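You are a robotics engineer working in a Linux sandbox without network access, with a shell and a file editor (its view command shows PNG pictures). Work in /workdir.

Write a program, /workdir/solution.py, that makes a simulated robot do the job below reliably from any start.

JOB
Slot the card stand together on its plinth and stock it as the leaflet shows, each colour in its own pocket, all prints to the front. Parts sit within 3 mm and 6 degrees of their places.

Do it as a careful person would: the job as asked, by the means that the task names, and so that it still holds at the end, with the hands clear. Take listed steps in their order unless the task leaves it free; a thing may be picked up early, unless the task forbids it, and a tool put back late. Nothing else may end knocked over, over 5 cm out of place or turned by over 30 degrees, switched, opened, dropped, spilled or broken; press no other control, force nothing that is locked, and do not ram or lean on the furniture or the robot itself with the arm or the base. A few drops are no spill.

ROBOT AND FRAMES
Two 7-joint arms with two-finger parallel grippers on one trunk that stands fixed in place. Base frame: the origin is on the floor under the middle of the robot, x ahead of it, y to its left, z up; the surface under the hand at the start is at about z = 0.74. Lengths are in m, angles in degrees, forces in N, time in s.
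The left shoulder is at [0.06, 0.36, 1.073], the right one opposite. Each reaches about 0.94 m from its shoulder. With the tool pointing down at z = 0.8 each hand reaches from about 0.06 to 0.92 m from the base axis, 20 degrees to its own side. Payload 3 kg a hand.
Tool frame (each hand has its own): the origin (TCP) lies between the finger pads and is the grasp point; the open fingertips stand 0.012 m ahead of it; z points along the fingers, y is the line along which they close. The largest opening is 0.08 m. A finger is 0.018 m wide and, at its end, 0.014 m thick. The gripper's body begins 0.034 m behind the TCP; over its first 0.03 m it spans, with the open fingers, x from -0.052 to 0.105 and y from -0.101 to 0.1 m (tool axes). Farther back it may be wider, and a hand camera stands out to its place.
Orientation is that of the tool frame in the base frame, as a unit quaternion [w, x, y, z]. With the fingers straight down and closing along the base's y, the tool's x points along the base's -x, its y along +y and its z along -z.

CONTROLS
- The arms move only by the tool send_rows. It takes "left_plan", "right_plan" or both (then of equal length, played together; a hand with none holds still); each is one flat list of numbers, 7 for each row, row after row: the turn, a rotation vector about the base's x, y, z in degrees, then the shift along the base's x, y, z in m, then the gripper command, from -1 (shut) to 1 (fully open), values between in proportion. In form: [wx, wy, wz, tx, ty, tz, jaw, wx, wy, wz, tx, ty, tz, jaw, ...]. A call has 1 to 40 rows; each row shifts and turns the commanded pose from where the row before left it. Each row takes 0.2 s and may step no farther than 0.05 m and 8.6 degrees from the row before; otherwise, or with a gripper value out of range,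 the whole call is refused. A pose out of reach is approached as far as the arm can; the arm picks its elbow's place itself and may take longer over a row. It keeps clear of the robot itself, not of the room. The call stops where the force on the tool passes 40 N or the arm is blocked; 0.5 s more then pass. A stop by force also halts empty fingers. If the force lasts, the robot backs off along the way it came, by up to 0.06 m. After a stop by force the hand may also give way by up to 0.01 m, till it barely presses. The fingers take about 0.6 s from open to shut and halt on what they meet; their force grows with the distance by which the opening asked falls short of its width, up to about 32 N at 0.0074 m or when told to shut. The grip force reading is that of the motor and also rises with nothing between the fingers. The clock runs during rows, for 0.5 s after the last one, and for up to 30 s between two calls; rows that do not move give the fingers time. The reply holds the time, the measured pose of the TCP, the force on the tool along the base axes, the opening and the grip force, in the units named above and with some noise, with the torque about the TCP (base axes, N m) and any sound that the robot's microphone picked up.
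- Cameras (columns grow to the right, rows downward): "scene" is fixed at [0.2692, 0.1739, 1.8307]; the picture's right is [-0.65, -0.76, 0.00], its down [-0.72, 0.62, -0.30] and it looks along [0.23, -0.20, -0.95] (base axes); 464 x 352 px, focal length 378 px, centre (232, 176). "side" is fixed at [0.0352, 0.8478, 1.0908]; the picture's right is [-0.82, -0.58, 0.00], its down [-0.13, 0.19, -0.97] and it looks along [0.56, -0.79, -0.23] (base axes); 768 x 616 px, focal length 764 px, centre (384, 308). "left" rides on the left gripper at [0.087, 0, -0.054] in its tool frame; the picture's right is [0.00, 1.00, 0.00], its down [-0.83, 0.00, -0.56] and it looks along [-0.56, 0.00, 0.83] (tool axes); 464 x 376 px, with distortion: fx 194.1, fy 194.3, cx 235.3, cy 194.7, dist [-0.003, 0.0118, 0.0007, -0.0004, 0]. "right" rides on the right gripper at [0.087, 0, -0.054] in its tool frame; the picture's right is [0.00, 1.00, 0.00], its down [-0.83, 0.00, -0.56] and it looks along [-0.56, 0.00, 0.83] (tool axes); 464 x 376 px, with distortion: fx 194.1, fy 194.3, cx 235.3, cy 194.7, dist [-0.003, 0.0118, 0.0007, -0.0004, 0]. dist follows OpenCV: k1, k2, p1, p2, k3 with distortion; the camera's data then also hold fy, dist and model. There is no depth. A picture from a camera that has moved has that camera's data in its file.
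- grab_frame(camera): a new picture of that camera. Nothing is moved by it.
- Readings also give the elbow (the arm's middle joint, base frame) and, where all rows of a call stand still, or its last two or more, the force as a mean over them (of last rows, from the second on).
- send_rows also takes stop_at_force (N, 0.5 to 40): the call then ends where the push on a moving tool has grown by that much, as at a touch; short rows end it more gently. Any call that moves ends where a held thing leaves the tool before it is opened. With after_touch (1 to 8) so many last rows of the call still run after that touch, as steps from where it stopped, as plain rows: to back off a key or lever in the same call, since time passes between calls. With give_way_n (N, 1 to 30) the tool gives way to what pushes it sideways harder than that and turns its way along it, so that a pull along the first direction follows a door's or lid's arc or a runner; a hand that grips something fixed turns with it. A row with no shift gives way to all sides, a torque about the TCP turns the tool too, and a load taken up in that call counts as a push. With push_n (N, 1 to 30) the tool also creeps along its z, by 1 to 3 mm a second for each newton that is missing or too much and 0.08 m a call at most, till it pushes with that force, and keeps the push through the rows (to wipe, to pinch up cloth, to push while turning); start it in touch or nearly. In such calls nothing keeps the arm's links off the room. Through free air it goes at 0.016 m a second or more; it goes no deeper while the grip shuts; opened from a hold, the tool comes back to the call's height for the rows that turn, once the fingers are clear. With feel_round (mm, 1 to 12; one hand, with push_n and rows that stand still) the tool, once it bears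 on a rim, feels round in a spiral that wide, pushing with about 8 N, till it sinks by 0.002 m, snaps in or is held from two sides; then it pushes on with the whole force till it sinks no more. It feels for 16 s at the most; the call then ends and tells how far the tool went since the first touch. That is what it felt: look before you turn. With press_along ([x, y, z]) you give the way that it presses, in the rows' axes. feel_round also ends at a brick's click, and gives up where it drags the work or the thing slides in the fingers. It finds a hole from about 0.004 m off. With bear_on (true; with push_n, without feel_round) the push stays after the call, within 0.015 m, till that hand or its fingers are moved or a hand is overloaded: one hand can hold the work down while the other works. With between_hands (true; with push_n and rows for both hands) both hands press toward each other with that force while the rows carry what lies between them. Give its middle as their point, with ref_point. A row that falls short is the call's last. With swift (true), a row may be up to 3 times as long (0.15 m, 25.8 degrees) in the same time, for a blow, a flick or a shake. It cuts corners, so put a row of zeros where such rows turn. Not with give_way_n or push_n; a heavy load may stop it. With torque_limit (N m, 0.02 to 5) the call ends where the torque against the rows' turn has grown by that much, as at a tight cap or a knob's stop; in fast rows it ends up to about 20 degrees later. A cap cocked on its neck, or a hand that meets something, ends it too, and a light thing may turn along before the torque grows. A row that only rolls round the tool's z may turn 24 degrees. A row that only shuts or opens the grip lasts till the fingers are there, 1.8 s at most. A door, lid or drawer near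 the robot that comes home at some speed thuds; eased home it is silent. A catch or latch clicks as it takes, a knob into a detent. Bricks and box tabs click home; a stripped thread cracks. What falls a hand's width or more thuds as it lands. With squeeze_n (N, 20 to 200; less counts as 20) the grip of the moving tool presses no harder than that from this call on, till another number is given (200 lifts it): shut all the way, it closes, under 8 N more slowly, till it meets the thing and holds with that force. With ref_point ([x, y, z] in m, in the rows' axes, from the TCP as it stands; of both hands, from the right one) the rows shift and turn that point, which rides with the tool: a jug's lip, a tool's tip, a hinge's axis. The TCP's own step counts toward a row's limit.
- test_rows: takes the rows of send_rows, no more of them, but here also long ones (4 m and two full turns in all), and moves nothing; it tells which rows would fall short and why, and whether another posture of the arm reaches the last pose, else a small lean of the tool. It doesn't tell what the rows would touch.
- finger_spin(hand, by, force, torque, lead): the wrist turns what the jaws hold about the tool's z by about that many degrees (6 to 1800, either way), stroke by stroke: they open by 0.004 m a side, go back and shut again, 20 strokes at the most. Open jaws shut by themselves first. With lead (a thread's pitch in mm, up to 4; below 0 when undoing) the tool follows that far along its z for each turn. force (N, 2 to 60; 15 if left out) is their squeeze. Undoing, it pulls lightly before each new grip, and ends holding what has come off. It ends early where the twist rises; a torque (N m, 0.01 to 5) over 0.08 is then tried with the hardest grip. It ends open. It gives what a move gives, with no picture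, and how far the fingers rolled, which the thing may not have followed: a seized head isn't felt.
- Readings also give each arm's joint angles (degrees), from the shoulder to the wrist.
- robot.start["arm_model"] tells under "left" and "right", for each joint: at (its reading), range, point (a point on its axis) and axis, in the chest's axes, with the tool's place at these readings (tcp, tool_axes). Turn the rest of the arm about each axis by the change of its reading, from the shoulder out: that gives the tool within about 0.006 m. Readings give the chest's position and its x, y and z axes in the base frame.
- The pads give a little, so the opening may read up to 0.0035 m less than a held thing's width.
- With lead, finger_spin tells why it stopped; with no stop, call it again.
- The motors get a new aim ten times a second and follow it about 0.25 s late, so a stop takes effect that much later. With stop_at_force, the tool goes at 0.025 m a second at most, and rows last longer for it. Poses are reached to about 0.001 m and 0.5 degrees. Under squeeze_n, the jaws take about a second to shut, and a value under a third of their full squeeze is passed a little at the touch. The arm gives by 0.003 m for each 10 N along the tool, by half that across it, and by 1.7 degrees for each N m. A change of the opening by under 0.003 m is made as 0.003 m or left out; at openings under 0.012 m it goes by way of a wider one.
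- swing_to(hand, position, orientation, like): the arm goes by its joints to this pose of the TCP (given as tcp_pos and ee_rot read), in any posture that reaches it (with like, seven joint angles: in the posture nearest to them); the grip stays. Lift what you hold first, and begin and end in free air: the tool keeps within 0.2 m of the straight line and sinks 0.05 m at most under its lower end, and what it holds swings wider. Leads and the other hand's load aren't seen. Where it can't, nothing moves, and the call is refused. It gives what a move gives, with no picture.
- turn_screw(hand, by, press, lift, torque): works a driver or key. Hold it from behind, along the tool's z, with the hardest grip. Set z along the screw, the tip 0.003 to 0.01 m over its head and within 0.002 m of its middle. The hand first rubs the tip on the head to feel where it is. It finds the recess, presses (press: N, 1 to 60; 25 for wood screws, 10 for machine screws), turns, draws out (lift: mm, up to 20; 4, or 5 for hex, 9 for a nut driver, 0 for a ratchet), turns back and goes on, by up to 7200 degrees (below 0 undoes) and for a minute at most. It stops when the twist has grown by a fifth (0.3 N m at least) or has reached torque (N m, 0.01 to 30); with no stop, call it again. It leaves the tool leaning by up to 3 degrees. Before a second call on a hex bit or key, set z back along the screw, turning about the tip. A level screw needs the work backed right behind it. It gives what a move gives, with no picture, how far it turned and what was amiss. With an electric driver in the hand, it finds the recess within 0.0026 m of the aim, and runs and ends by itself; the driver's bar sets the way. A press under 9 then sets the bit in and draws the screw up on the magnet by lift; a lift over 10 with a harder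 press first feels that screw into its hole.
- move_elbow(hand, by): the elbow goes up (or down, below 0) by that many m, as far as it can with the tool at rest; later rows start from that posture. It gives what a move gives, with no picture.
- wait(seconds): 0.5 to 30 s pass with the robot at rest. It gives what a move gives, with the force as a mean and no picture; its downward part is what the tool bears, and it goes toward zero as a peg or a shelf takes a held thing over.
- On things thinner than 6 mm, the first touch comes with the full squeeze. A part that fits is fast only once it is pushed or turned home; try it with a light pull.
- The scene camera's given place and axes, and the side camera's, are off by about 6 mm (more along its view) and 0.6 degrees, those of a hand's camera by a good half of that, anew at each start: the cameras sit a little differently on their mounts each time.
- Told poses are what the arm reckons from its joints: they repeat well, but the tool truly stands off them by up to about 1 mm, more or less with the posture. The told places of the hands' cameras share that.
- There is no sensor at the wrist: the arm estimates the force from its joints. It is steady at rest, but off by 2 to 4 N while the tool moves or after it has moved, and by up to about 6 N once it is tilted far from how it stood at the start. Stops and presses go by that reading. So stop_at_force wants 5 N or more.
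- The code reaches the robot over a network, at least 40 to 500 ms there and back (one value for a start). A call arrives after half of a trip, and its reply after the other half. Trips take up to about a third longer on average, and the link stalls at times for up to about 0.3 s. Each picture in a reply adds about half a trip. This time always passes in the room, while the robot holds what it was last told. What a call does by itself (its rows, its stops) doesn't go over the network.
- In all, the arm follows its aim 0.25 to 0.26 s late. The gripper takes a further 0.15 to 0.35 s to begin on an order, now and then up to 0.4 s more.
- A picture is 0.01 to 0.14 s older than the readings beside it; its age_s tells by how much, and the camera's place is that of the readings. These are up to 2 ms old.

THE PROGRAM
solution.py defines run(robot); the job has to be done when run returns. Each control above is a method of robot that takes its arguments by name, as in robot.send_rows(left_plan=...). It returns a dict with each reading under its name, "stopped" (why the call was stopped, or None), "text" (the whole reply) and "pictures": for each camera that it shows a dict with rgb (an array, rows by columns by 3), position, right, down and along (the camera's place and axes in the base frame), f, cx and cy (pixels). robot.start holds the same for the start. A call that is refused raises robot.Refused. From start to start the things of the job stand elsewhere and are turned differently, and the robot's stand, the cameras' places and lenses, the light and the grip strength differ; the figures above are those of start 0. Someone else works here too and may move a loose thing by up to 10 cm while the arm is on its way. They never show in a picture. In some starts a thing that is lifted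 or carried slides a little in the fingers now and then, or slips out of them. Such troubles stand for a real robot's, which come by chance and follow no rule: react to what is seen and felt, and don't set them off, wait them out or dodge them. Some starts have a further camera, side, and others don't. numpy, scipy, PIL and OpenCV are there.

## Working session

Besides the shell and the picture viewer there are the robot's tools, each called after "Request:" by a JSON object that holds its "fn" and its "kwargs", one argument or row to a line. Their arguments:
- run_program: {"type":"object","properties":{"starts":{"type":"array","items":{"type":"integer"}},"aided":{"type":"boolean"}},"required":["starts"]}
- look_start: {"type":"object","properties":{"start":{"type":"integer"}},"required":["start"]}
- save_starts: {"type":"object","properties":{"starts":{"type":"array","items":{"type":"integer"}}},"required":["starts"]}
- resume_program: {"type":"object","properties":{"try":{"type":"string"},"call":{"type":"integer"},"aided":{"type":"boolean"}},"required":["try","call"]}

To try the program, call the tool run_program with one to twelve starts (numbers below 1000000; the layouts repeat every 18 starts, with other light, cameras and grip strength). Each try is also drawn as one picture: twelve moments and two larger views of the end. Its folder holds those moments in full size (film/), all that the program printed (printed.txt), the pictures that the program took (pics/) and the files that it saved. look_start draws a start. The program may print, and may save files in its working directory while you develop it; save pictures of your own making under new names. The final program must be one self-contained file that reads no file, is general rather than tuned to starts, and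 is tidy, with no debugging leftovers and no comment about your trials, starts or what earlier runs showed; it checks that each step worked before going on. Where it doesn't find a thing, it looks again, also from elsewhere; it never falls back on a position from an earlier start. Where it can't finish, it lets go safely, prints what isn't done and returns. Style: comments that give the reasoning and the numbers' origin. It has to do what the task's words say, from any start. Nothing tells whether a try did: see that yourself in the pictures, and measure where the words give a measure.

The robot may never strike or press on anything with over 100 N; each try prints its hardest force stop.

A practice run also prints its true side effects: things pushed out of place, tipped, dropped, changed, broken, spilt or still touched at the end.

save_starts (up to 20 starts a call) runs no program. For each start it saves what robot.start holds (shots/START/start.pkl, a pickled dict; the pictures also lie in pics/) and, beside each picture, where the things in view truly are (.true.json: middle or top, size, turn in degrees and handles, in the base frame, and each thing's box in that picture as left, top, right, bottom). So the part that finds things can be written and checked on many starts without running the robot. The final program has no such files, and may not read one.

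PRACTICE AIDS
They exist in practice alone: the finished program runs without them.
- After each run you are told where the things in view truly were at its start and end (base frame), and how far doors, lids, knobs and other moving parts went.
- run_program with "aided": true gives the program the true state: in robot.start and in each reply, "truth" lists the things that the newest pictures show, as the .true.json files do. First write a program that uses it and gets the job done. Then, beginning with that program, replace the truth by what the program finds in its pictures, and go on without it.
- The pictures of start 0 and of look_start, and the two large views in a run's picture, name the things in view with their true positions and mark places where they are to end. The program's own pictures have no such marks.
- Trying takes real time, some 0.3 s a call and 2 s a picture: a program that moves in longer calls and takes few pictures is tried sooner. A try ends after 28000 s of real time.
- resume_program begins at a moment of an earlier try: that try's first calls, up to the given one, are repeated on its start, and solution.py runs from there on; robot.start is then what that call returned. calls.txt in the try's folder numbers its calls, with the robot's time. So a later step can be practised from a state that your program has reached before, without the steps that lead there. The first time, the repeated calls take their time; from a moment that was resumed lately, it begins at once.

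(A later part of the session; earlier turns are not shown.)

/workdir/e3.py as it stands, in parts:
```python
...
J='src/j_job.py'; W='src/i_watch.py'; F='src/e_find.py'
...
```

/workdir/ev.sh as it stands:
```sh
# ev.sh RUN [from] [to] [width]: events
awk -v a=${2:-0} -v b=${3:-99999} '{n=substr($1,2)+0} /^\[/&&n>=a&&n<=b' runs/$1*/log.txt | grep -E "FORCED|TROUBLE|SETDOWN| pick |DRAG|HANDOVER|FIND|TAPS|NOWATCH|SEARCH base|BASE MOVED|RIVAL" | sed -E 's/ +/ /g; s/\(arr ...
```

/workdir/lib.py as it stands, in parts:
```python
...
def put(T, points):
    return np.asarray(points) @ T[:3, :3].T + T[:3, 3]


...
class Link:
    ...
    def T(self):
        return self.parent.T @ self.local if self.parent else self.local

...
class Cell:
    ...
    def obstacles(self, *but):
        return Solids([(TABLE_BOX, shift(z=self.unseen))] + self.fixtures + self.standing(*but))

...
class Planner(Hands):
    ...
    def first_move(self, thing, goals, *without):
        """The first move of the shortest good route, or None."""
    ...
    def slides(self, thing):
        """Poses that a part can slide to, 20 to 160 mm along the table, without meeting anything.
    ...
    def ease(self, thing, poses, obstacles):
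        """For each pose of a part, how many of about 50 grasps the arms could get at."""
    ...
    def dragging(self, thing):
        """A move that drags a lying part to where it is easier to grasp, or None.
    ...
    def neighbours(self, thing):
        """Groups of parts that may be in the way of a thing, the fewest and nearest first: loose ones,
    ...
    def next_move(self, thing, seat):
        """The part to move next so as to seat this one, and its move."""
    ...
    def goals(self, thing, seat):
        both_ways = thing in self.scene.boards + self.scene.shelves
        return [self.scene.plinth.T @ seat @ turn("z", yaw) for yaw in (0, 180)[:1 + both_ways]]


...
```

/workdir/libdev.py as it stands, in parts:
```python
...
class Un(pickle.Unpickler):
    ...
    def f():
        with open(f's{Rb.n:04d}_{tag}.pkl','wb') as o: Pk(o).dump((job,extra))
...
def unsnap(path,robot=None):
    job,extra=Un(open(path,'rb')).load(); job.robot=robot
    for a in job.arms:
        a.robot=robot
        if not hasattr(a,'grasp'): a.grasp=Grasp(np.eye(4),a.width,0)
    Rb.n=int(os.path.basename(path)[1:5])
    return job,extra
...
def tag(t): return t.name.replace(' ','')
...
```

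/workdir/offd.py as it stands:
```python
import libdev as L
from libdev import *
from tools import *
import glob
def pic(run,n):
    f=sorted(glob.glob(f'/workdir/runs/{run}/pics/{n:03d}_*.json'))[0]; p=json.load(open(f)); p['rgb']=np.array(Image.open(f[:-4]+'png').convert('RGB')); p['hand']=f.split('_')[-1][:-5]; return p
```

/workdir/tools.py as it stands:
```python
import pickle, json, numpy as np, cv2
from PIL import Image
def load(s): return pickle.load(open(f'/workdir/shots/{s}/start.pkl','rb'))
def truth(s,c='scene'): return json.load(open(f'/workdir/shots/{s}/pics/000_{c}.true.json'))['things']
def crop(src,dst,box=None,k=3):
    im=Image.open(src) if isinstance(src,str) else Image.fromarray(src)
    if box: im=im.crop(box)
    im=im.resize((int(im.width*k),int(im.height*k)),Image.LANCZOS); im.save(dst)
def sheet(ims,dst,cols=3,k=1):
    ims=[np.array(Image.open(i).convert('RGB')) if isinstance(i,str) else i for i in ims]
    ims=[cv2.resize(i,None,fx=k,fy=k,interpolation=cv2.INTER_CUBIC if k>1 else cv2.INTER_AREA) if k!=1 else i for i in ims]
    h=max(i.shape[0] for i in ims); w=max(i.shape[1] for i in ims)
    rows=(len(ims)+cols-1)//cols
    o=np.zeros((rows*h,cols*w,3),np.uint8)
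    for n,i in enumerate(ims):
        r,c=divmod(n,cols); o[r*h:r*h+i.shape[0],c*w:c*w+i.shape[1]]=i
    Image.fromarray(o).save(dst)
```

Request:
{"fn": "run_program", "kwargs": {
  "starts": [124,125,126,127,128,129,130,131,132,133]
}}

```text
start 124: the program ran to its end; ended at 586 s after 332 calls; force stops 0; side effects: none; picture: runs/057_start124/film.png
truly, at the start (base frame, m): card stand plinth middle [0.468, -0.022, 0.748], turned -87.0 degrees; price sign middle [0.31, 0.227, 0.77], turned -75.0 degrees; low cross board middle [0.353, 0.239, 0.777], turned -75.0 degrees; cross board middle [0.397, 0.25, 0.792], turned -75.0 degrees; cross board middle [0.44, 0.262, 0.792], turned -75.0 degrees; tall cross board middle [0.484, 0.273, 0.797], turned -75.0 degrees; stepped cheek middle [0.527, 0.285, 0.802], turned -75.0 degrees; stepped cheek middle [0.571, 0.296, 0.802], turned -75.0 degrees; pocket shelf middle [0.276, -0.261, 0.778], turned -106.0 degrees; pocket shelf middle [0.349, -0.305, 0.778], turned -92.0 degrees; pocket shelf middle [0.418, -0.359, 0.778], turned -88.0 degrees; note card pack middle [0.543, -0.391, 0.798], turned -30.0 degrees; note card pack middle [0.593, -0.31, 0.798], turned 3.0 degrees; note card pack middle [0.467, -0.457, 0.795], turned -102.0 degrees; note card pack middle [0.698, -0.323, 0.79], turned 22.0 degrees; note card pack middle [0.54, -0.221, 0.798], turned 142.0 degrees
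truly, at the end (base frame, m): card stand plinth middle [0.469, -0.022, 0.748], turned -87.0 degrees; price sign middle [0.309, 0.227, 0.77], turned -75.0 degrees; low cross board middle [0.426, -0.024, 0.787], turned 93.0 degrees; cross board middle [0.462, -0.022, 0.802], turned -87.0 degrees; cross board middle [0.498, -0.021, 0.832], turned -87.0 degrees; tall cross board middle [0.534, -0.019, 0.867], turned -87.0 degrees; stepped cheek middle [0.483, -0.092, 0.799], turned 2.0 degrees; stepped cheek middle [0.477, 0.048, 0.799], turned 3.0 degrees; pocket shelf middle [0.276, -0.261, 0.778], turned -106.0 degrees; pocket shelf middle [0.349, -0.305, 0.778], turned -92.0 degrees; pocket shelf middle [0.418, -0.359, 0.778], turned -88.0 degrees; note card pack middle [0.543, -0.391, 0.798], turned -30.0 degrees; note card pack middle [0.593, -0.31, 0.798], turned 3.0 degrees; note card pack middle [0.467, -0.457, 0.795], turned -102.0 degrees; note card pack middle [0.698, -0.323, 0.79], turned 22.0 degrees; note card pack middle [0.54, -0.221, 0.798], turned 142.0 degrees
Stopped, since the test is over. Not done: price sign, shelf 1, shelf 2, shelf 3, pink pack, red pack, yellow pack, green pack, blue pack, purple pack.

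start 125: the program ran to its end; ended at 876 s after 453 calls; force stops 0; side effects: none; picture: runs/057_start125/film.png
truly, at the start (base frame, m): card stand plinth middle [0.469, -0.024, 0.748], turned -96.0 degrees; price sign middle [0.308, 0.271, 0.77], turned -89.0 degrees; low cross board middle [0.353, 0.272, 0.777], turned -89.0 degrees; cross board middle [0.398, 0.273, 0.792], turned -89.0 degrees; cross board middle [0.443, 0.274, 0.792], turned -89.0 degrees; tall cross board middle [0.488, 0.275, 0.797], turned -89.0 degrees; stepped cheek middle [0.533, 0.276, 0.802], turned -89.0 degrees; stepped cheek middle [0.578, 0.276, 0.802], turned -89.0 degrees; pocket shelf middle [0.295, -0.31, 0.778], turned -90.0 degrees; pocket shelf middle [0.354, -0.31, 0.778], turned -90.0 degrees; pocket shelf middle [0.413, -0.31, 0.778], turned -90.0 degrees; note card pack middle [0.616, -0.508, 0.752], turned 178.0 degrees; note card pack middle [0.712, -0.327, 0.79], turned 69.0 degrees; note card pack middle [0.472, -0.366, 0.798], turned -90.0 degrees; note card pack middle [0.634, -0.376, 0.795], turned 16.0 degrees; note card pack middle [0.528, -0.254, 0.798], turned -90.0 degrees
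truly, at the end (base frame, m): card stand plinth middle [0.471, -0.008, 0.748], turned -96.0 degrees; price sign middle [0.293, 0.275, 0.77], turned -87.0 degrees; low cross board middle [0.428, -0.004, 0.787], turned -96.0 degrees; cross board middle [0.464, -0.007, 0.802], turned -96.0 degrees; cross board middle [0.5, -0.011, 0.832], turned -96.0 degrees; tall cross board middle [0.536, -0.014, 0.867], turned 84.0 degrees; stepped cheek middle [0.475, -0.079, 0.799], turned -5.0 degrees; stepped cheek middle [0.489, 0.06, 0.799], turned -6.0 degrees; pocket shelf middle [0.295, -0.31, 0.778], turned -90.0 degrees; pocket shelf middle [0.354, -0.31, 0.778], turned -90.0 degrees; pocket shelf middle [0.413, -0.31, 0.778], turned -90.0 degrees; note card pack middle [0.616, -0.508, 0.752], turned 178.0 degrees; note card pack middle [0.712, -0.327, 0.79], turned 69.0 degrees; note card pack middle [0.472, -0.366, 0.798], turned -90.0 degrees; note card pack middle [0.634, -0.376, 0.795], turned 16.0 degrees; note card pack middle [0.528, -0.254, 0.798], turned -90.0 degrees
Stopped, since the test is over. Not done: price sign, shelf 1, shelf 2, shelf 3, pink pack, red pack, yellow pack, green pack, blue pack, purple pack.

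start 126: the program ran to its end; ended at 1718 s after 868 calls; force stops 0; side effects: none; picture: runs/057_start126/film.png
truly, at the start (base frame, m): card stand plinth middle [0.516, -0.044, 0.748], turned -94.0 degrees; price sign middle [0.38, 0.315, 0.77], turned -72.0 degrees; low cross board middle [0.423, 0.329, 0.777], turned -72.0 degrees; cross board middle [0.466, 0.342, 0.792], turned -72.0 degrees; cross board middle [0.509, 0.356, 0.792], turned -72.0 degrees; tall cross board middle [0.552, 0.37, 0.797], turned -72.0 degrees; stepped cheek middle [0.595, 0.384, 0.802], turned -72.0 degrees; stepped cheek middle [0.637, 0.398, 0.802], turned -72.0 degrees; pocket shelf middle [0.3, -0.325, 0.773], turned -87.0 degrees; pocket shelf middle [0.404, -0.31, 0.778], turned -90.0 degrees; pocket shelf middle [0.463, -0.31, 0.778], turned -90.0 degrees; note card pack middle [0.578, -0.366, 0.798], turned -90.0 degrees; note card pack middle [0.632, -0.24, 0.798], turned 72.0 degrees; note card pack middle [0.522, -0.366, 0.798], turned -90.0 degrees; note card pack middle [0.7, -0.311, 0.79], turned -121.0 degrees; note card pack middle [0.578, -0.254, 0.798], turned -90.0 degrees
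truly, at the end (base frame, m): card stand plinth middle [0.516, -0.043, 0.748], turned -94.0 degrees; price sign middle [0.381, 0.315, 0.77], turned -72.0 degrees; low cross board middle [0.474, -0.04, 0.787], turned -94.0 degrees; cross board middle [0.51, -0.042, 0.802], turned -94.0 degrees; cross board middle [0.563, -0.02, 0.819], turned -88.0 degrees; tall cross board middle [0.552, 0.37, 0.797], turned -72.0 degrees; stepped cheek middle [0.523, -0.113, 0.799], turned -4.0 degrees; stepped cheek middle [0.533, 0.029, 0.799], turned -4.0 degrees; pocket shelf middle [0.3, -0.325, 0.773], turned -87.0 degrees; pocket shelf middle [0.404, -0.31, 0.778], turned -90.0 degrees; pocket shelf middle [0.463, -0.31, 0.778], turned -90.0 degrees; note card pack middle [0.578, -0.366, 0.798], turned -90.0 degrees; note card pack middle [0.632, -0.24, 0.798], turned 72.0 degrees; note card pack middle [0.522, -0.366, 0.798], turned -90.0 degrees; note card pack middle [0.7, -0.311, 0.79], turned -121.0 degrees; note card pack middle [0.578, -0.254, 0.798], turned -90.0 degrees
Stopped, since the board 3 does not show clearly. Not done: price sign, board 3, board 4, shelf 1, shelf 2, shelf 3, pink pack, red pack, yellow pack, green pack, blue pack, purple pack.

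start 127: the program ran to its end; ended at 796 s after 429 calls; force stops 0; side effects: none; picture: runs/057_start127/film.png
truly, at the start (base frame, m): card stand plinth middle [0.528, -0.066, 0.748], turned -90.0 degrees; price sign middle [0.383, 0.251, 0.77], turned -96.0 degrees; low cross board middle [0.428, 0.246, 0.777], turned -96.0 degrees; cross board middle [0.473, 0.241, 0.792], turned -96.0 degrees; cross board middle [0.518, 0.236, 0.792], turned -96.0 degrees; tall cross board middle [0.562, 0.231, 0.797], turned -96.0 degrees; stepped cheek middle [0.607, 0.226, 0.802], turned -96.0 degrees; stepped cheek middle [0.652, 0.221, 0.802], turned -96.0 degrees; pocket shelf middle [0.345, -0.36, 0.778], turned -90.0 degrees; pocket shelf middle [0.404, -0.36, 0.778], turned -90.0 degrees; pocket shelf middle [0.463, -0.36, 0.778], turned -90.0 degrees; note card pack middle [0.624, -0.543, 0.752], turned -2.0 degrees; note card pack middle [0.701, -0.405, 0.79], turned 46.0 degrees; note card pack middle [0.525, -0.472, 0.798], turned 75.0 degrees; note card pack middle [0.791, -0.304, 0.79], turned 0.0 degrees; note card pack middle [0.578, -0.304, 0.798], turned -90.0 degrees
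truly, at the end (base frame, m): card stand plinth middle [0.529, -0.067, 0.748], turned -91.0 degrees; price sign middle [0.359, 0.262, 0.77], turned -99.0 degrees; low cross board middle [0.486, -0.066, 0.787], turned -91.0 degrees; cross board middle [0.522, -0.067, 0.802], turned -91.0 degrees; cross board middle [0.558, -0.067, 0.832], turned -91.0 degrees; tall cross board middle [0.594, -0.068, 0.867], turned -91.0 degrees; stepped cheek middle [0.539, -0.137, 0.799], turned -1.0 degrees; stepped cheek middle [0.541, 0.003, 0.799], turned -1.0 degrees; pocket shelf middle [0.345, -0.36, 0.778], turned -90.0 degrees; pocket shelf middle [0.404, -0.36, 0.778], turned -90.0 degrees; pocket shelf middle [0.463, -0.36, 0.778], turned -90.0 degrees; note card pack middle [0.624, -0.543, 0.752], turned -2.0 degrees; note card pack middle [0.701, -0.405, 0.79], turned 46.0 degrees; note card pack middle [0.525, -0.472, 0.798], turned 75.0 degrees; note card pack middle [0.791, -0.304, 0.79], turned 0.0 degrees; note card pack middle [0.578, -0.304, 0.798], turned -90.0 degrees
Stopped, since the test is over. Not done: price sign, shelf 1, shelf 2, shelf 3, pink pack, red pack, yellow pack, green pack, blue pack, purple pack.

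start 128: the program ran to its end; ended at 583 s after 286 calls; force stops 0; side effects: none; picture: runs/057_start128/film.png
truly, at the start (base frame, m): card stand plinth middle [0.618, -0.04, 0.748], turned -95.0 degrees; price sign middle [0.48, 0.283, 0.77], turned -70.0 degrees; low cross board middle [0.522, 0.298, 0.777], turned -70.0 degrees; cross board middle [0.564, 0.314, 0.792], turned -70.0 degrees; cross board middle [0.607, 0.329, 0.792], turned -70.0 degrees; tall cross board middle [0.649, 0.344, 0.797], turned -70.0 degrees; stepped cheek middle [0.691, 0.359, 0.802], turned -70.0 degrees; stepped cheek middle [0.734, 0.374, 0.802], turned -70.0 degrees; pocket shelf middle [0.455, -0.375, 0.778], turned -86.0 degrees; pocket shelf middle [0.504, -0.31, 0.778], turned -90.0 degrees; pocket shelf middle [0.572, -0.337, 0.778], turned -94.0 degrees; note card pack middle [0.796, -0.441, 0.79], turned -54.0 degrees; note card pack middle [0.804, -0.347, 0.79], turned 29.0 degrees; note card pack middle [0.622, -0.366, 0.798], turned -90.0 degrees; note card pack middle [0.813, -0.219, 0.768], turned 50.0 degrees; note card pack middle [0.678, -0.254, 0.798], turned -90.0 degrees
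truly, at the end (base frame, m): card stand plinth middle [0.618, -0.041, 0.748], turned -95.0 degrees; price sign middle [0.479, 0.283, 0.77], turned -70.0 degrees; low cross board middle [0.575, -0.037, 0.787], turned -95.0 degrees; cross board middle [0.61, -0.04, 0.802], turned -95.0 degrees; cross board middle [0.646, -0.043, 0.832], turned -95.0 degrees; tall cross board middle [0.682, -0.047, 0.867], turned -95.0 degrees; stepped cheek middle [0.622, -0.111, 0.799], turned -5.0 degrees; stepped cheek middle [0.635, 0.028, 0.799], turned -5.0 degrees; pocket shelf middle [0.455, -0.375, 0.778], turned -86.0 degrees; pocket shelf middle [0.504, -0.31, 0.778], turned -90.0 degrees; pocket shelf middle [0.572, -0.337, 0.778], turned -94.0 degrees; note card pack middle [0.796, -0.441, 0.79], turned -54.0 degrees; note card pack middle [0.804, -0.347, 0.79], turned 29.0 degrees; note card pack middle [0.622, -0.366, 0.798], turned -90.0 degrees; note card pack middle [0.813, -0.219, 0.768], turned 50.0 degrees; note card pack middle [0.678, -0.254, 0.798], turned -90.0 degrees
Stopped, since the test is over. Not done: price sign, shelf 1, shelf 2, shelf 3, pink pack, red pack, yellow pack, green pack, blue pack, purple pack.

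start 129: the program ran to its end; ended at 527 s after 312 calls; force stops 0; side effects: none; picture: runs/057_start129/film.png
truly, at the start (base frame, m): card stand plinth middle [0.464, -0.015, 0.748], turned -95.0 degrees; price sign middle [0.314, 0.242, 0.77], turned -82.0 degrees; low cross board middle [0.359, 0.248, 0.777], turned -82.0 degrees; cross board middle [0.403, 0.255, 0.792], turned -82.0 degrees; cross board middle [0.448, 0.262, 0.792], turned -82.0 degrees; tall cross board middle [0.492, 0.268, 0.797], turned -82.0 degrees; stepped cheek middle [0.537, 0.275, 0.802], turned -82.0 degrees; stepped cheek middle [0.581, 0.282, 0.802], turned -82.0 degrees; pocket shelf middle [0.295, -0.31, 0.778], turned -90.0 degrees; pocket shelf middle [0.354, -0.31, 0.778], turned -90.0 degrees; pocket shelf middle [0.413, -0.31, 0.778], turned -90.0 degrees; note card pack middle [0.537, -0.418, 0.798], turned 167.0 degrees; note card pack middle [0.533, -0.144, 0.766], turned 51.0 degrees; note card pack middle [0.472, -0.366, 0.798], turned -90.0 degrees; note card pack middle [0.654, -0.356, 0.79], turned -17.0 degrees; note card pack middle [0.528, -0.254, 0.798], turned -90.0 degrees
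truly, at the end (base frame, m): card stand plinth middle [0.464, -0.016, 0.748], turned -95.0 degrees; price sign middle [0.314, 0.242, 0.77], turned -82.0 degrees; low cross board middle [0.422, -0.012, 0.787], turned -95.0 degrees; cross board middle [0.457, -0.015, 0.802], turned 85.0 degrees; cross board middle [0.493, -0.018, 0.832], turned -95.0 degrees; tall cross board middle [0.529, -0.021, 0.867], turned -95.0 degrees; stepped cheek middle [0.469, -0.086, 0.799], turned -5.0 degrees; stepped cheek middle [0.481, 0.053, 0.799], turned -5.0 degrees; pocket shelf middle [0.295, -0.31, 0.778], turned -90.0 degrees; pocket shelf middle [0.354, -0.31, 0.778], turned -90.0 degrees; pocket shelf middle [0.413, -0.31, 0.778], turned -90.0 degrees; note card pack middle [0.537, -0.418, 0.798], turned 167.0 degrees; note card pack middle [0.68, -0.512, 0.79], turned -29.0 degrees; note card pack middle [0.472, -0.366, 0.798], turned -90.0 degrees; note card pack middle [0.654, -0.356, 0.79], turned -17.0 degrees; note card pack middle [0.528, -0.254, 0.798], turned -90.0 degrees
Stopped, since the test is over. Not done: price sign, shelf 1, shelf 2, shelf 3, pink pack, red pack, yellow pack, green pack, blue pack, purple pack.

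start 130: the program ran to its end; ended at 424 s after 252 calls; force stops 0; side effects: none; picture: runs/057_start130/film.png
truly, at the start (base frame, m): card stand plinth middle [0.472, -0.012, 0.748], turned -88.0 degrees; price sign middle [0.31, 0.23, 0.77], turned -78.0 degrees; low cross board middle [0.354, 0.239, 0.777], turned -78.0 degrees; cross board middle [0.398, 0.248, 0.792], turned -78.0 degrees; cross board middle [0.442, 0.258, 0.792], turned -78.0 degrees; tall cross board middle [0.486, 0.267, 0.797], turned -78.0 degrees; stepped cheek middle [0.53, 0.276, 0.802], turned -78.0 degrees; stepped cheek middle [0.574, 0.285, 0.802], turned -78.0 degrees; pocket shelf middle [0.293, -0.37, 0.778], turned 79.0 degrees; pocket shelf middle [0.359, -0.321, 0.778], turned -90.0 degrees; pocket shelf middle [0.418, -0.322, 0.778], turned -90.0 degrees; note card pack middle [0.615, -0.512, 0.752], turned -136.0 degrees; note card pack middle [0.678, -0.275, 0.752], turned 70.0 degrees; note card pack middle [0.476, -0.378, 0.798], turned -90.0 degrees; note card pack middle [0.675, -0.382, 0.752], turned 69.0 degrees; note card pack middle [0.53, -0.204, 0.798], turned 104.0 degrees
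truly, at the end (base frame, m): card stand plinth middle [0.472, -0.013, 0.748], turned -88.0 degrees; price sign middle [0.31, 0.23, 0.77], turned -78.0 degrees; low cross board middle [0.429, -0.015, 0.787], turned -88.0 degrees; cross board middle [0.464, -0.014, 0.802], turned -88.0 degrees; cross board middle [0.55, 0.119, 0.755], turned -9.0 degrees; tall cross board middle [0.488, 0.268, 0.798], turned -78.0 degrees; stepped cheek middle [0.485, -0.083, 0.799], turned 2.0 degrees; stepped cheek middle [0.48, 0.055, 0.799], turned 2.0 degrees; pocket shelf middle [0.293, -0.37, 0.778], turned 79.0 degrees; pocket shelf middle [0.359, -0.321, 0.778], turned -90.0 degrees; pocket shelf middle [0.418, -0.322, 0.778], turned -90.0 degrees; note card pack middle [0.615, -0.512, 0.752], turned -136.0 degrees; note card pack middle [0.678, -0.275, 0.752], turned 70.0 degrees; note card pack middle [0.476, -0.378, 0.798], turned -90.0 degrees; note card pack middle [0.675, -0.382, 0.752], turned 69.0 degrees; note card pack middle [0.53, -0.204, 0.798], turned 104.0 degrees
Stopped, since there is no way to grasp the board 3. Not done: price sign, board 3, board 4, shelf 1, shelf 2, shelf 3, pink pack, red pack, yellow pack, green pack, blue pack, purple pack.

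start 131: the program ran to its end; ended at 655 s after 341 calls; force stops 0; side effects: none; picture: runs/057_start131/film.png
truly, at the start (base frame, m): card stand plinth middle [0.457, -0.013, 0.748], turned -92.0 degrees; price sign middle [0.316, 0.361, 0.77], turned -100.0 degrees; low cross board middle [0.36, 0.353, 0.777], turned -100.0 degrees; cross board middle [0.404, 0.346, 0.792], turned -100.0 degrees; cross board middle [0.449, 0.338, 0.792], turned -100.0 degrees; tall cross board middle [0.493, 0.33, 0.797], turned -100.0 degrees; stepped cheek middle [0.537, 0.322, 0.802], turned -100.0 degrees; stepped cheek middle [0.582, 0.314, 0.802], turned -100.0 degrees; pocket shelf middle [0.295, -0.26, 0.778], turned -90.0 degrees; pocket shelf middle [0.354, -0.26, 0.778], turned -90.0 degrees; pocket shelf middle [0.413, -0.26, 0.778], turned -90.0 degrees; note card pack middle [0.543, -0.445, 0.752], turned -151.0 degrees; note card pack middle [0.568, -0.195, 0.798], turned 90.0 degrees; note card pack middle [0.395, -0.415, 0.79], turned 42.0 degrees; note card pack middle [0.652, -0.329, 0.79], turned 127.0 degrees; note card pack middle [0.528, -0.204, 0.798], turned -90.0 degrees
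truly, at the end (base frame, m): card stand plinth middle [0.461, -0.034, 0.748], turned -94.0 degrees; price sign middle [0.315, 0.36, 0.77], turned -99.0 degrees; low cross board middle [0.419, -0.031, 0.787], turned -94.0 degrees; cross board middle [0.455, -0.033, 0.802], turned -94.0 degrees; cross board middle [0.491, -0.036, 0.832], turned -94.0 degrees; tall cross board middle [0.527, -0.039, 0.867], turned -94.0 degrees; stepped cheek middle [0.468, -0.105, 0.799], turned -4.0 degrees; stepped cheek middle [0.478, 0.035, 0.799], turned -4.0 degrees; pocket shelf middle [0.295, -0.26, 0.778], turned -90.0 degrees; pocket shelf middle [0.354, -0.26, 0.778], turned -90.0 degrees; pocket shelf middle [0.413, -0.26, 0.778], turned -90.0 degrees; note card pack middle [0.543, -0.445, 0.752], turned -151.0 degrees; note card pack middle [0.568, -0.195, 0.798], turned 90.0 degrees; note card pack middle [0.395, -0.415, 0.79], turned 42.0 degrees; note card pack middle [0.652, -0.329, 0.79], turned 127.0 degrees; note card pack middle [0.528, -0.204, 0.798], turned -90.0 degrees
Stopped, since the test is over. Not done: price sign, shelf 1, shelf 2, shelf 3, pink pack, red pack, yellow pack, green pack, blue pack, purple pack.

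start 132: the program ran to its end; ended at 489 s after 234 calls; force stops 0; side effects: none; picture: runs/057_start132/film.png
truly, at the start (base frame, m): card stand plinth middle [0.571, 0.018, 0.748], turned -87.0 degrees; price sign middle [0.414, 0.271, 0.77], turned -74.0 degrees; low cross board middle [0.457, 0.283, 0.777], turned -74.0 degrees; cross board middle [0.5, 0.296, 0.792], turned -74.0 degrees; cross board middle [0.544, 0.308, 0.792], turned -74.0 degrees; tall cross board middle [0.587, 0.321, 0.797], turned -74.0 degrees; stepped cheek middle [0.63, 0.333, 0.802], turned -74.0 degrees; stepped cheek middle [0.673, 0.346, 0.802], turned -74.0 degrees; pocket shelf middle [0.395, -0.26, 0.778], turned -90.0 degrees; pocket shelf middle [0.454, -0.26, 0.778], turned -90.0 degrees; pocket shelf middle [0.513, -0.26, 0.778], turned -90.0 degrees; note card pack middle [0.746, -0.39, 0.79], turned 136.0 degrees; note card pack middle [0.766, -0.283, 0.79], turned 149.0 degrees; note card pack middle [0.572, -0.316, 0.798], turned -90.0 degrees; note card pack middle [0.724, -0.161, 0.796], turned -163.0 degrees; note card pack middle [0.628, -0.204, 0.798], turned -90.0 degrees
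truly, at the end (base frame, m): card stand plinth middle [0.571, 0.017, 0.748], turned -87.0 degrees; price sign middle [0.414, 0.271, 0.77], turned -74.0 degrees; low cross board middle [0.528, 0.014, 0.787], turned -87.0 degrees; cross board middle [0.564, 0.016, 0.802], turned -87.0 degrees; cross board middle [0.581, 0.202, 0.777], turned -71.0 degrees; tall cross board middle [0.589, 0.322, 0.798], turned -74.0 degrees; stepped cheek middle [0.586, -0.052, 0.799], turned 3.0 degrees; stepped cheek middle [0.578, 0.085, 0.799], turned 3.0 degrees; pocket shelf middle [0.395, -0.26, 0.778], turned -90.0 degrees; pocket shelf middle [0.454, -0.26, 0.778], turned -90.0 degrees; pocket shelf middle [0.513, -0.26, 0.778], turned -90.0 degrees; note card pack middle [0.746, -0.39, 0.79], turned 136.0 degrees; note card pack middle [0.766, -0.283, 0.79], turned 149.0 degrees; note card pack middle [0.572, -0.316, 0.798], turned -90.0 degrees; note card pack middle [0.724, -0.161, 0.796], turned -163.0 degrees; note card pack middle [0.628, -0.204, 0.798], turned -90.0 degrees
Stopped, since there is no way to grasp the board 3. Not done: price sign, board 3, board 4, shelf 1, shelf 2, shelf 3, pink pack, red pack, yellow pack, green pack, blue pack, purple pack.

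start 133: the program ran to its end; ended at 452 s after 280 calls; force stops 0; side effects: none; picture: runs/057_start133/film.png
truly, at the start (base frame, m): card stand plinth middle [0.458, -0.002, 0.748], turned -102.0 degrees; price sign middle [0.315, 0.293, 0.77], turned -76.0 degrees; low cross board middle [0.358, 0.304, 0.777], turned -76.0 degrees; cross board middle [0.402, 0.314, 0.792], turned -76.0 degrees; cross board middle [0.446, 0.325, 0.792], turned -76.0 degrees; tall cross board middle [0.489, 0.336, 0.797], turned -76.0 degrees; stepped cheek middle [0.533, 0.347, 0.802], turned -76.0 degrees; stepped cheek middle [0.577, 0.357, 0.802], turned -76.0 degrees; pocket shelf middle [0.295, -0.31, 0.778], turned -90.0 degrees; pocket shelf middle [0.354, -0.31, 0.778], turned -90.0 degrees; pocket shelf middle [0.413, -0.31, 0.778], turned -90.0 degrees; note card pack middle [0.539, -0.397, 0.798], turned 96.0 degrees; note card pack middle [0.587, -0.335, 0.798], turned -81.0 degrees; note card pack middle [0.472, -0.366, 0.798], turned -90.0 degrees; note card pack middle [0.738, -0.367, 0.79], turned 32.0 degrees; note card pack middle [0.528, -0.254, 0.798], turned -90.0 degrees
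truly, at the end (base frame, m): card stand plinth middle [0.458, -0.002, 0.748], turned -102.0 degrees; price sign middle [0.313, 0.293, 0.77], turned -76.0 degrees; low cross board middle [0.416, 0.007, 0.787], turned -103.0 degrees; cross board middle [0.451, -0.001, 0.802], turned -103.0 degrees; cross board middle [0.486, -0.009, 0.832], turned -103.0 degrees; tall cross board middle [0.521, -0.016, 0.867], turned -103.0 degrees; stepped cheek middle [0.453, -0.073, 0.799], turned -12.0 degrees; stepped cheek middle [0.484, 0.063, 0.799], turned -12.0 degrees; pocket shelf middle [0.295, -0.31, 0.778], turned -90.0 degrees; pocket shelf middle [0.354, -0.31, 0.778], turned -90.0 degrees; pocket shelf middle [0.413, -0.31, 0.778], turned -90.0 degrees; note card pack middle [0.539, -0.397, 0.798], turned 96.0 degrees; note card pack middle [0.587, -0.335, 0.798], turned -81.0 degrees; note card pack middle [0.472, -0.366, 0.798], turned -90.0 degrees; note card pack middle [0.738, -0.367, 0.79], turned 32.0 degrees; note card pack middle [0.528, -0.254, 0.798], turned -90.0 degrees
Stopped, since the test is over. Not done: price sign, shelf 1, shelf 2, shelf 3, pink pack, red pack, yellow pack, green pack, blue pack, purple pack.
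```

```bash
cd /workdir
for r in 130 132; do echo == $r; bash ev.sh 057_start$r 150 9999 130 | tail -8; ls runs/057_start$r | grep pkl | tail -6 | tr '\n' ' '; done; echo; echo == 126; bash ev.sh 057_start126 170 9999 110 | head -40; cat t108.py
```

```text
== 130
[217] !! next_move : there is no way to grasp the board 3
[225] !! next_move : there is no way to grasp the board 3
[225] !! next_move : there is no way to grasp the board 3
[233] !! next_move : there is no way to grasp the board 3
[233] !! next_move : there is no way to grasp the board 3
[241] !! next_move : there is no way to grasp the board 3
[241] !! next_move : there is no way to grasp the board 3
[249] !! next_move : there is no way to grasp the board 3
s0233_rec.pkl s0241_adv_board3.pkl s0241_i_board3.pkl s0241_rec.pkl s0249_i_board3.pkl s0249_rec.pkl == 132
[216] !! next_move : there is no way to grasp the board 3
[220] !! next_move : there is no way to grasp the board 3
[220] !! next_move : there is no way to grasp the board 3
[224] !! next_move : there is no way to grasp the board 3
[224] !! next_move : there is no way to grasp the board 3
[228] !! next_move : there is no way to grasp the board 3
[228] !! next_move : there is no way to grasp the board 3
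[232] !! next_move : there is no way to grasp the board 3
s0224_rec.pkl s0228_adv_board3.pkl s0228_i_board3.pkl s0228_rec.pkl s0232_i_board3.pkl s0232_rec.pkl 
== 126
[193] pick board 3 left cost 1.0 w 5 open 15 at [0. 0. 77.] lean [0. 0. -1.]
[204] FORCED drop board 3 0.9 [0.54 -0. 0.96]
[206] !! insert : the held thing left the tool
[216] FIND board 3 False 
[216] FIND outline board 3 False 
[222] FIND board 3 False 
[222] FIND outline board 3 False 
[248] FIND board 3 True [325 , -529, 741] [0., -1., 0.]
[263] FIND board 3 True [324, -529, 741 ] [0. , 0.99, -0.13]
[263] FIND outline board 3 False 
[276] FIND board 3 True [325, -532, 737] [-0.01, 1. , 0. ]
[276] FIND outline board 3 False 
[289] FIND board 3 False 
[289] FIND outline board 3 False 
[296] FIND board 3 False 
[296] FIND outline board 3 False 
[322] FIND board 3 True [325, -528, 743] [0.01, -1. , -0.01]
[322] !! inspect : the board 3 does not show clearly
[337] FIND board 3 True [324, -529, 742] [0.01, 0.99, -0.12]
[337] FIND outline board 3 False 
[350] FIND board 3 False 
[350] FIND outline board 3 False 
[357] FIND board 3 False 
[357] FIND outline board 3 False 
[383] FIND board 3 True [325, -528 , 743] [0.01, -1. , 0.01]
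[398] FIND board 3 True [324, -529 , 742] [0. , 0.99, -0.13]
[398] FIND outline board 3 False 
[398] !! inspect : the board 3 does not show clearly
[411] FIND board 3 False 
[411] FIND outline board 3 False 
[418] FIND board 3 False 
[418] FIND outline board 3 False 
[444] FIND board 3 True [325, -528, 745 ] [0.01, 1. , -0.03]
[459] FIND board 3 False 
[459] FIND outline board 3 False 
[466] FIND board 3 False 
[466] FIND outline board 3 False 
[492] FIND board 3 True [324, -529, 742] [0.02, -1. , -0.02]
[507] FIND board 3 False 
[507] FIND outline board 3 False 
# t108.py run:snapshotprefix ... : all views of snapshots with the whole modelled scene overlaid
from offd import *
import sys
L.note=lambda *a:None
ims=[]
for a in sys.argv[1:]:
    run,call=a.split(':')
    f=[x for x in sorted(glob.glob(f'runs/{run}/s{int(call):04d}_*.pkl')) if '_adv' not in x and '_rec' not in x][0]
    J,V=unsnap(f); S=J.scene
    for v in V[:3]:
        ims.append(ov(v,[t for t in S.known()],1,S.known()))
while len(ims)%3: ims.append(0*ims[0])
cv2.imwrite('v/a.png',np.vstack([np.hstack(ims[i:i+3]) for i in range(0,len(ims),3)])[...,::-1])
```

```bash
cd /workdir && python t108.py 057_start126:216 057_start130:249 057_start132:232 && cat src/h_plan.py | sed -n 1,75p
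```

```text
# ---------------------------------------------------------------- choosing grasps

# The tool in the part's frame, the width held (mm), whether that is a pinch of a flat part's edges,
# and how much wider than usual the fingers have to come (mm).
Grasp = collections.namedtuple("Grasp", "T width cost pinch spare", defaults=(False, 0))
Move = collections.namedtuple("Move", "cost arm grasp goal opening release")
STEEP = np.cos(63 * DEG)  # tilted farther from straight down, the wrist comes near the table
MID_AIR = TABLE + 0.3     # a board held here clears the finished stand and the leaflet


def steep_enough(tools):
    """In mid-air the hand may lie level, and a little more."""
    return -tools[..., 2, 2] > np.where(tools[..., 2, 3] > MID_AIR - 0.07, -0.2, STEEP)


@functools.lru_cache(maxsize=None)
def grasps_for(shape):
    """Ways to hold a part. The fingers close along its x or y axis, and lean about that axis.
    The pads reach 12 mm past the TCP, so a TCP level with an edge still has 12 mm of hold."""
    top = shape.high[2] / MM
    if shape is CHEEK:  # by the third step, the nearest to its middle that the palm allows
        ways = [("x", 5, (0, 36, STEP_TOP[3] - depth), lean, abs(lean) / 20 - depth / 20)
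                for depth in (12, 7) for lean in (0, 15, -15, 30, -30)]
    elif shape is SIGN:  # by its ends, as a hand round its faces would foul the boards
        ways = [("x", 70, (0, 0, top - depth), lean, abs(lean) / 60 - depth / 20)
                for depth in (10, 6, 2) for lean in (0, 15, -15, 25, -25, 30, 35, -35, 45, -45)]
        # Set toward the front, the palm clears the front shelf with less lean.
        ways += [("x", 70, (0, -front, top - 10), lean, lean / 60 + front / 8 - 0.5)
                 for front, lean in ((9, 13), (9, 16), (7, 19))]
    elif shape is SHELF:  # by its divider
        ways = [("x", 5, (0, 0, top - depth), lean, abs(lean) / 60 - depth / 20)
                for depth in (12, 7, 2) for lean in (0, 12, -12, 22, -22, 32, -32)]
    elif shape is PACK:  # by its faces, or else across its 76 mm, which the jaws just clear
        ways = [("y", 24, (x, 0, z), lean, abs(x) / 60 + max(abs(z) - 38, 0) / 25)
                for x in (0, 14, -14, 28, -28) for z in (49.5, 44, 37, 25, 0, -25, -37)
                for lean in range(-165, 181, 15)]
        ways += [("x", 76, (0, y, z), lean, 1 + abs(y) / 12 + abs(z) / 80)
                 for y in (0, 5, -5, 9, -9, 13, -13, 16, -16) for z in (40, 25, 0, -25, -40)
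                 for lean in range(-165, 181, 15)]
    else:
        ways = [("y", 5, (x, 0, top - depth), lean, abs(x) / 25 + abs(lean) / 20 - depth / 20)
                for depth in (11, 7, 4, 1, -1) for x in (0, 30, -30, 60, -60, 80, -80) for lean in (0, 15, -15)]
        ways += [("y", 5, (side * 91, 0, top - depth), side * lean, 4 + lean / 30)  # by a corner
                 for depth in (7, 25) for side in (1, -1) for lean in (0, 20, 40, 55)]
    grasps = [Grasp(shift(*point) @ turn(axis, lean) @ turn("z", flip + 90 * (axis == "x")) @ DOWN, width, cost)
              for axis, width, point, lean, cost in ways for flip in (0, 180)]
    room = Solids([(shape.boxes, np.eye(4))]).clearance(PALM, [grasp.T for grasp in grasps])
    return [grasp for grasp, mm in zip(grasps, room / MM) if mm > 4]


@functools.lru_cache(maxsize=None)
def pinches_for(shape):
    """Ways to take a flat part that lies: by two of its edges, the fingertips 2 mm short of its
    underside. A hand that is pitched toward the part's top can then stand it up. Each way has a
    frame whose x axis joins the two edges."""
    ways = []
    if shape is SIGN:
        ways = [(shift(0, 0, 22 + pitch / 5), 70, pitch) for pitch in (0, 30, 38, 45, -30, -45)]
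    elif shape is CHEEK:  # between the top riser and the rear edge, or else between a step and the foot
        ways = [(shift(0, 44.45, 80) @ turn("z", 90), 47.1, pitch) for pitch in (0, 30, 38, 45, -30)]
        ways += [(shift(0, y, top / 2) @ turn("z", 90) @ turn("y", 90), top, pitch)
                 for y, top in ((-30, STEP_TOP[1]), (2, STEP_TOP[2])) for pitch in (0, 30, -30)]
    elif shape is BOARDS[0]:
        ways = [(shift(x, 0, 29) @ turn("y", 90), 58, pitch) for x in (86, -86, 50, -50) for pitch in (0, 25, -25)]
    pinches = [(T @ turn("z", face) @ shift(y=0.5 - 12 * np.cos(pitch * DEG) - 9 * abs(np.sin(pitch * DEG)))
                @ turn("x", 90 - pitch), width, 3, 0) for T, width, pitch in ways for face in (0, 180)]
    if shape in BOARDS:
        # Most boards are too tall for the jaws, but one finger's corner catches in a notch by 3 mm
        # while the other bears on the end. The board then turns a little, and the gap shrinks.
        pinches += [(turn("z", end) @ shift(89.2, 0, 2.5) @ turn("y", -30) @ turn("z", face) @ shift(0, 0.5, 9)
                     @ turn("x", 90 - pitch) @ shift(0, -9, 12), 27.5, 5 + abs(pitch) / 15, 16)
                    for end in (0, 180) for face in (0, 180) for pitch in (0, 14, -14)]
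    return [Grasp(T @ turn("z", flip + 90) @ DOWN, width, cost, True, spare)
            for T, width, cost, spare in pinches for flip in (0, 180)]
```

View /workdir/v/a.png

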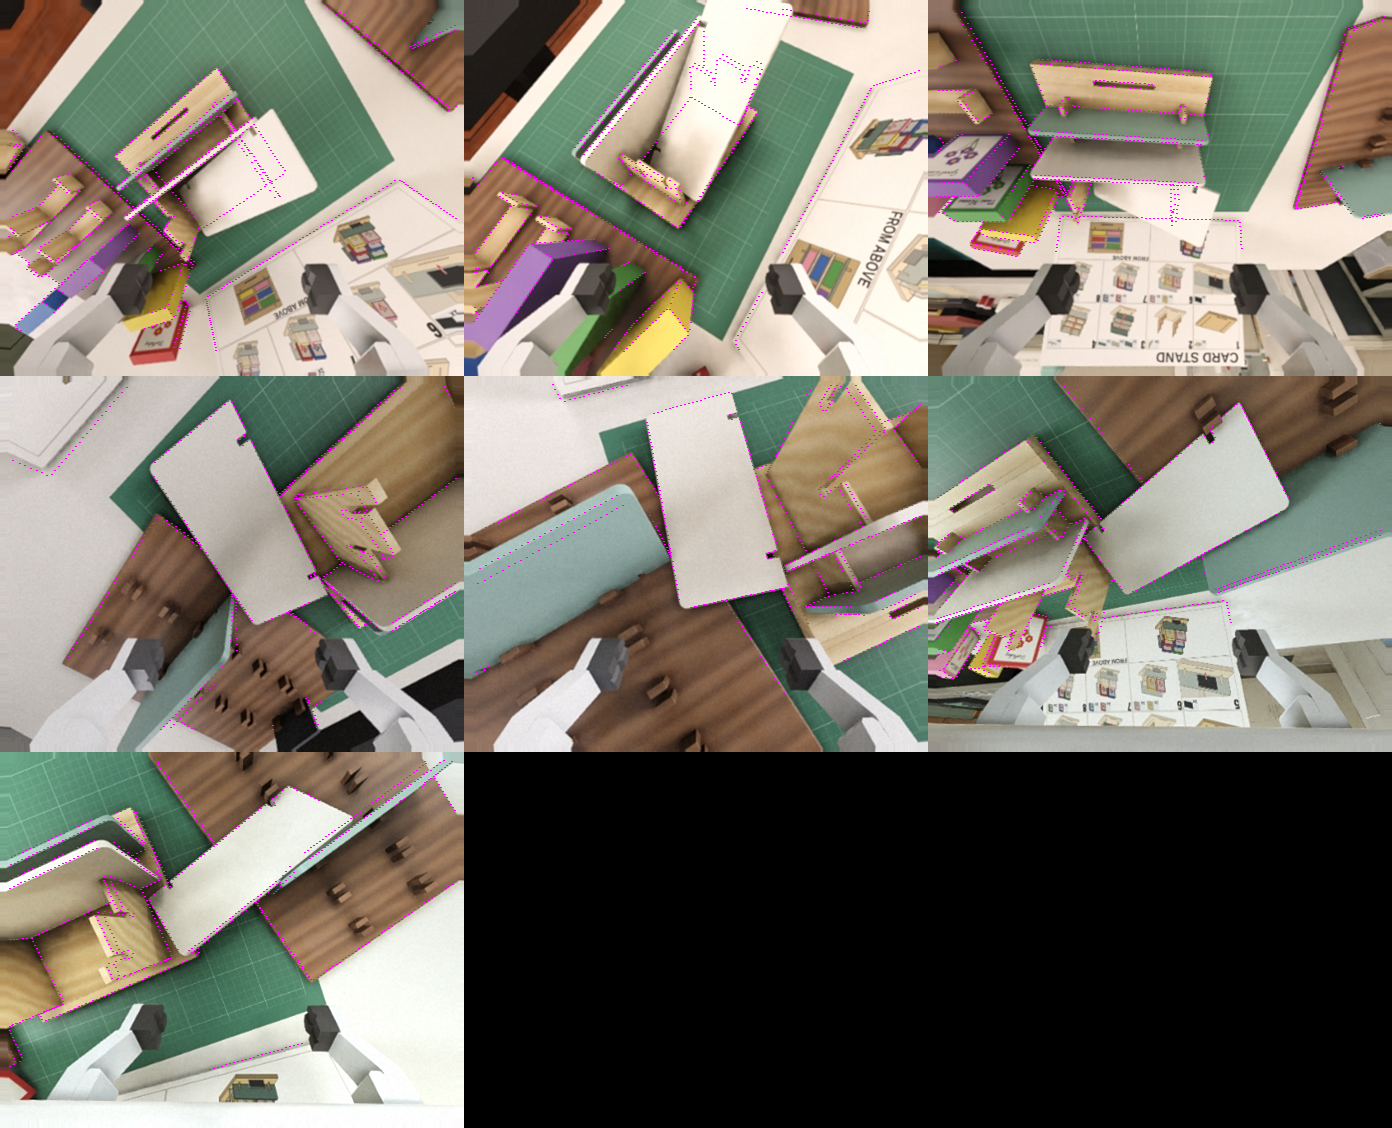

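```bash
cd /workdir && cat > t118.py <<'E'
from offd import *
import sys
L.note=lambda *a:None
for a in sys.argv[1:]:
    run,call=a.split(':'); f=glob.glob(f'runs/{run}/s{int(call):04d}_i_*.pkl')[0]; J,V=unsnap(f); J.setbacks=[]
    t=next(x for x in J.scene.things if tag(x)==f.split('_')[-1][:-4])
    print(a,t.name,(put(t.T,t.shape.middle)*1e3).round(),t.T[:3,:3].round(2).tolist())
    ob=J.obstacles(t); G=np.array([t.T]+J.slides(t)); e=J.ease(t,G,ob); w=put(G,t.shape.middle)-put(t.T,t.shape.middle) if 0 else (G-t.T)[:,:3]@np.r_[t.shape.middle,1]
    print(' slides',[(int(np.degrees(np.arctan2(x[1],x[0]))),int(np.linalg.norm(x[:2])*1e3),int(k)) for x,k in zip(w,e)])
    t0=time.time(); m=J.dragging(t); print(' drag',m and (m.arm.name,(m.grasp.T[:3,3]*1e3).round(),(m.goal-t.T)[:3,3].round(3)),round(time.time()-t0))
    for b in list(J.neighbours(t)):
        print(' without',[x.name for x in b],bool(J.first_move(t,J.goals(t,t.seat),*b))) if 'board 4' in [x.name for x in b] else 0
    t0=time.time()
    try: m,mv=J.next_move(t,t.seat); print(' next',m.name,mv.arm.name,mv.grasp.width,(mv.grasp.T[:3,3]*1e3).round(),mv.goal[:3,3].round(3),round(time.time()-t0))
    except Trouble as e: print(' next',e,round(time.time()-t0))
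E
timeout 500 python t118.py 057_start130:249 057_start132:232; for r in 124 125 127 128 129 131 133; do echo == $r; bash ev.sh 057_start$r 100 9999 100 | awk '/FORCED/{f=1} f' | grep -v "pick board . [a-z]* cost [0-9.]* w 5 open .. at \[0. 0." | head -14; done
```

```text
057_start130:249 board 3 [550. 119. 755.] [[0.99, -0.02, 0.15], [-0.15, -0.11, 0.98], [-0.0, -0.99, -0.11]]
 slides [(0, 0, 0), (180, 20, 0), (-19, 20, 0), (-19, 40, 0), (-19, 60, 0)]
 drag None 0
 without ['board 4'] False
 without ['board 4', 'price sign'] False
 without ['board 4', 'price sign'] False
 without ['board 4', 'price sign'] False
 next there is no way to grasp the board 3 3
057_start132:232 board 3 [581. 202. 777.] [[0.32, 0.49, 0.81], [-0.95, 0.13, 0.29], [0.04, -0.86, 0.51]]
 slides [(0, 0, 0)]
 drag None 0
 without ['board 4'] False
 without ['board 4', 'price sign'] False
 without ['board 4', 'price sign'] False
 without ['board 4', 'price sign'] False
 next there is no way to grasp the board 3 12
== 124
[154] FORCED drop board 1 0.32 [0.38 0.15 0.92]
[156] !! insert : the held thing left the tool
[168] FIND board 1 True [354, 148, 748] [-0.09, 0.97, 0.23]
[168] FIND outline board 1 True [354, 151, 762 ] [-0.08, 0.95, -0.29]
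[173] pick board 1 left cost 7.5 w 58 open 76 at [50. 14.18 29. ] lean [0.26 0.51 -0.82]
[181] HANDOVER board 1 [0.51 0.09 1.02] [0. 0.85 0.53]
[320] TAPS board 4 10.8
== 125
[233] FORCED drop board 4 0.7 [0.52 0.06 1.01]
[235] !! insert : the held thing left the tool
[245] FIND board 4 True [399, 229, 777] [-0.25, -0.97, 0.08]
[245] FIND outline board 4 True [399, 229, 777] [-0.25, -0.97, 0.08]
[253] DRAG board 4 left [160 0. 0.]
[281] FIND board 4 True [412, 231, 767] [0., 1., 0.]
[281] FIND outline board 4 True [412, 230, 767] [0. , 1. , 0.01]
[285] pick board 4 right cost 7.3 w 27 open 61 at [87.61 -13.32 5.25] lean [-0.05 -0.2 -0.98]
[298] !! pick : stopped in row 3 (right hand): the held thing left the tool
[310] FIND board 4 True [414, 248, 768 ] [-0. , -1. , 0.01]
[310] FIND outline board 4 True [414, 248 , 768 ] [0. , 1. , 0.01]
[314] pick board 4 left cost 6.6 w 27 open 61 at [89.2 -11.5 2.5] lean [-0. 0. -1.]
[321] !! pick : the fingers missed the board 4
[342] FIND board 4 True [414, 264, 767] [0.01, 1. , 0.01]
== 127
[208] FORCED drop board 3 0.21 [0.53 0.17 0.97]
[210] !! insert : the held thing left the tool
[219] FIND board 3 True [462, 165, 761] [0.19, -0.98, -0.01]
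[219] FIND outline board 3 True [462, 165, 761] [0.19, -0.98, -0.02]
[237] DRAG board 3 right [-40. 0. 0.]
[258] DRAG board 3 right [-20. 0. 0.]
[282] DRAG board 3 right [-50. -86.6 0. ]
[307] pick board 3 left cost 7.8 w 27 open 61 at [-87.61 13.32 5.25] lean [0.3 0.17 -0.94]
[316] !! pick : stopped in row 4 (left hand): the held thing left the tool
[328] FIND board 3 True [374, 134, 756] [0.11, 0.99, -0.06]
[328] FIND outline board 3 True [374, 134, 756] [0.11, -0.99, 0.06]
[332] pick board 3 left cost 7.0 w 27 open 61 at [-89.2 11.5 2.5] lean [0.02 0.13 -0.99]
[342] HANDOVER board 3 [0.56 0.07 1.02] [0. 0.85 0.53]
[353] RIVAL board 3 [-5.21 -1.78 -22.04 7.74 19.03 -2.94]
== 128
[168] FORCED drop board 2 0.68 [0.6 0.07 0.94]
[170] !! insert : the held thing left the tool
[180] FIND board 2 True [600 , 100, 797] [-0.25, -0.63, 0.73]
[180] FIND outline board 2 True [600 , 100, 797] [-0.25, -0.63, 0.73]
[274] TAPS board 4 9.9
== 129
[186] FORCED drop board 2 0.85 [0.45 0.03 0.94]
[188] !! insert : the held thing left the tool
[202] FIND board 2 False 
[202] FIND outline board 2 True [437, 17.72, 806] [0.18, -0.68, 0.71]
[297] TAPS board 4 10.6
== 131
[232] FORCED drop board 4 0.58 [0.51 0.13 1.01]
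[234] !! insert : the held thing left the tool
[243] FIND board 4 False 
[243] FIND outline board 4 False 
[249] FIND board 4 False 
[249] FIND outline board 4 False 
[277] FIND board 4 True [503 , 101, 834] [-0.57, -0.42, 0.71]
[300] !! measure : the stand is not as it was
[300] SEARCH base plinth
[327] TAPS board 4 11.2
== 133
[161] FORCED drop board 2 0.16 [0.41 0.26 0.94]
[163] !! insert : the held thing left the tool
[175] FIND board 2 True [412, 222, 791] [-0.08, 0.29, 0.95]
[175] FIND outline board 2 True [413, 221, 796] [-0.15, 0.28, 0.95]
[265] TAPS board 4 11.0
```

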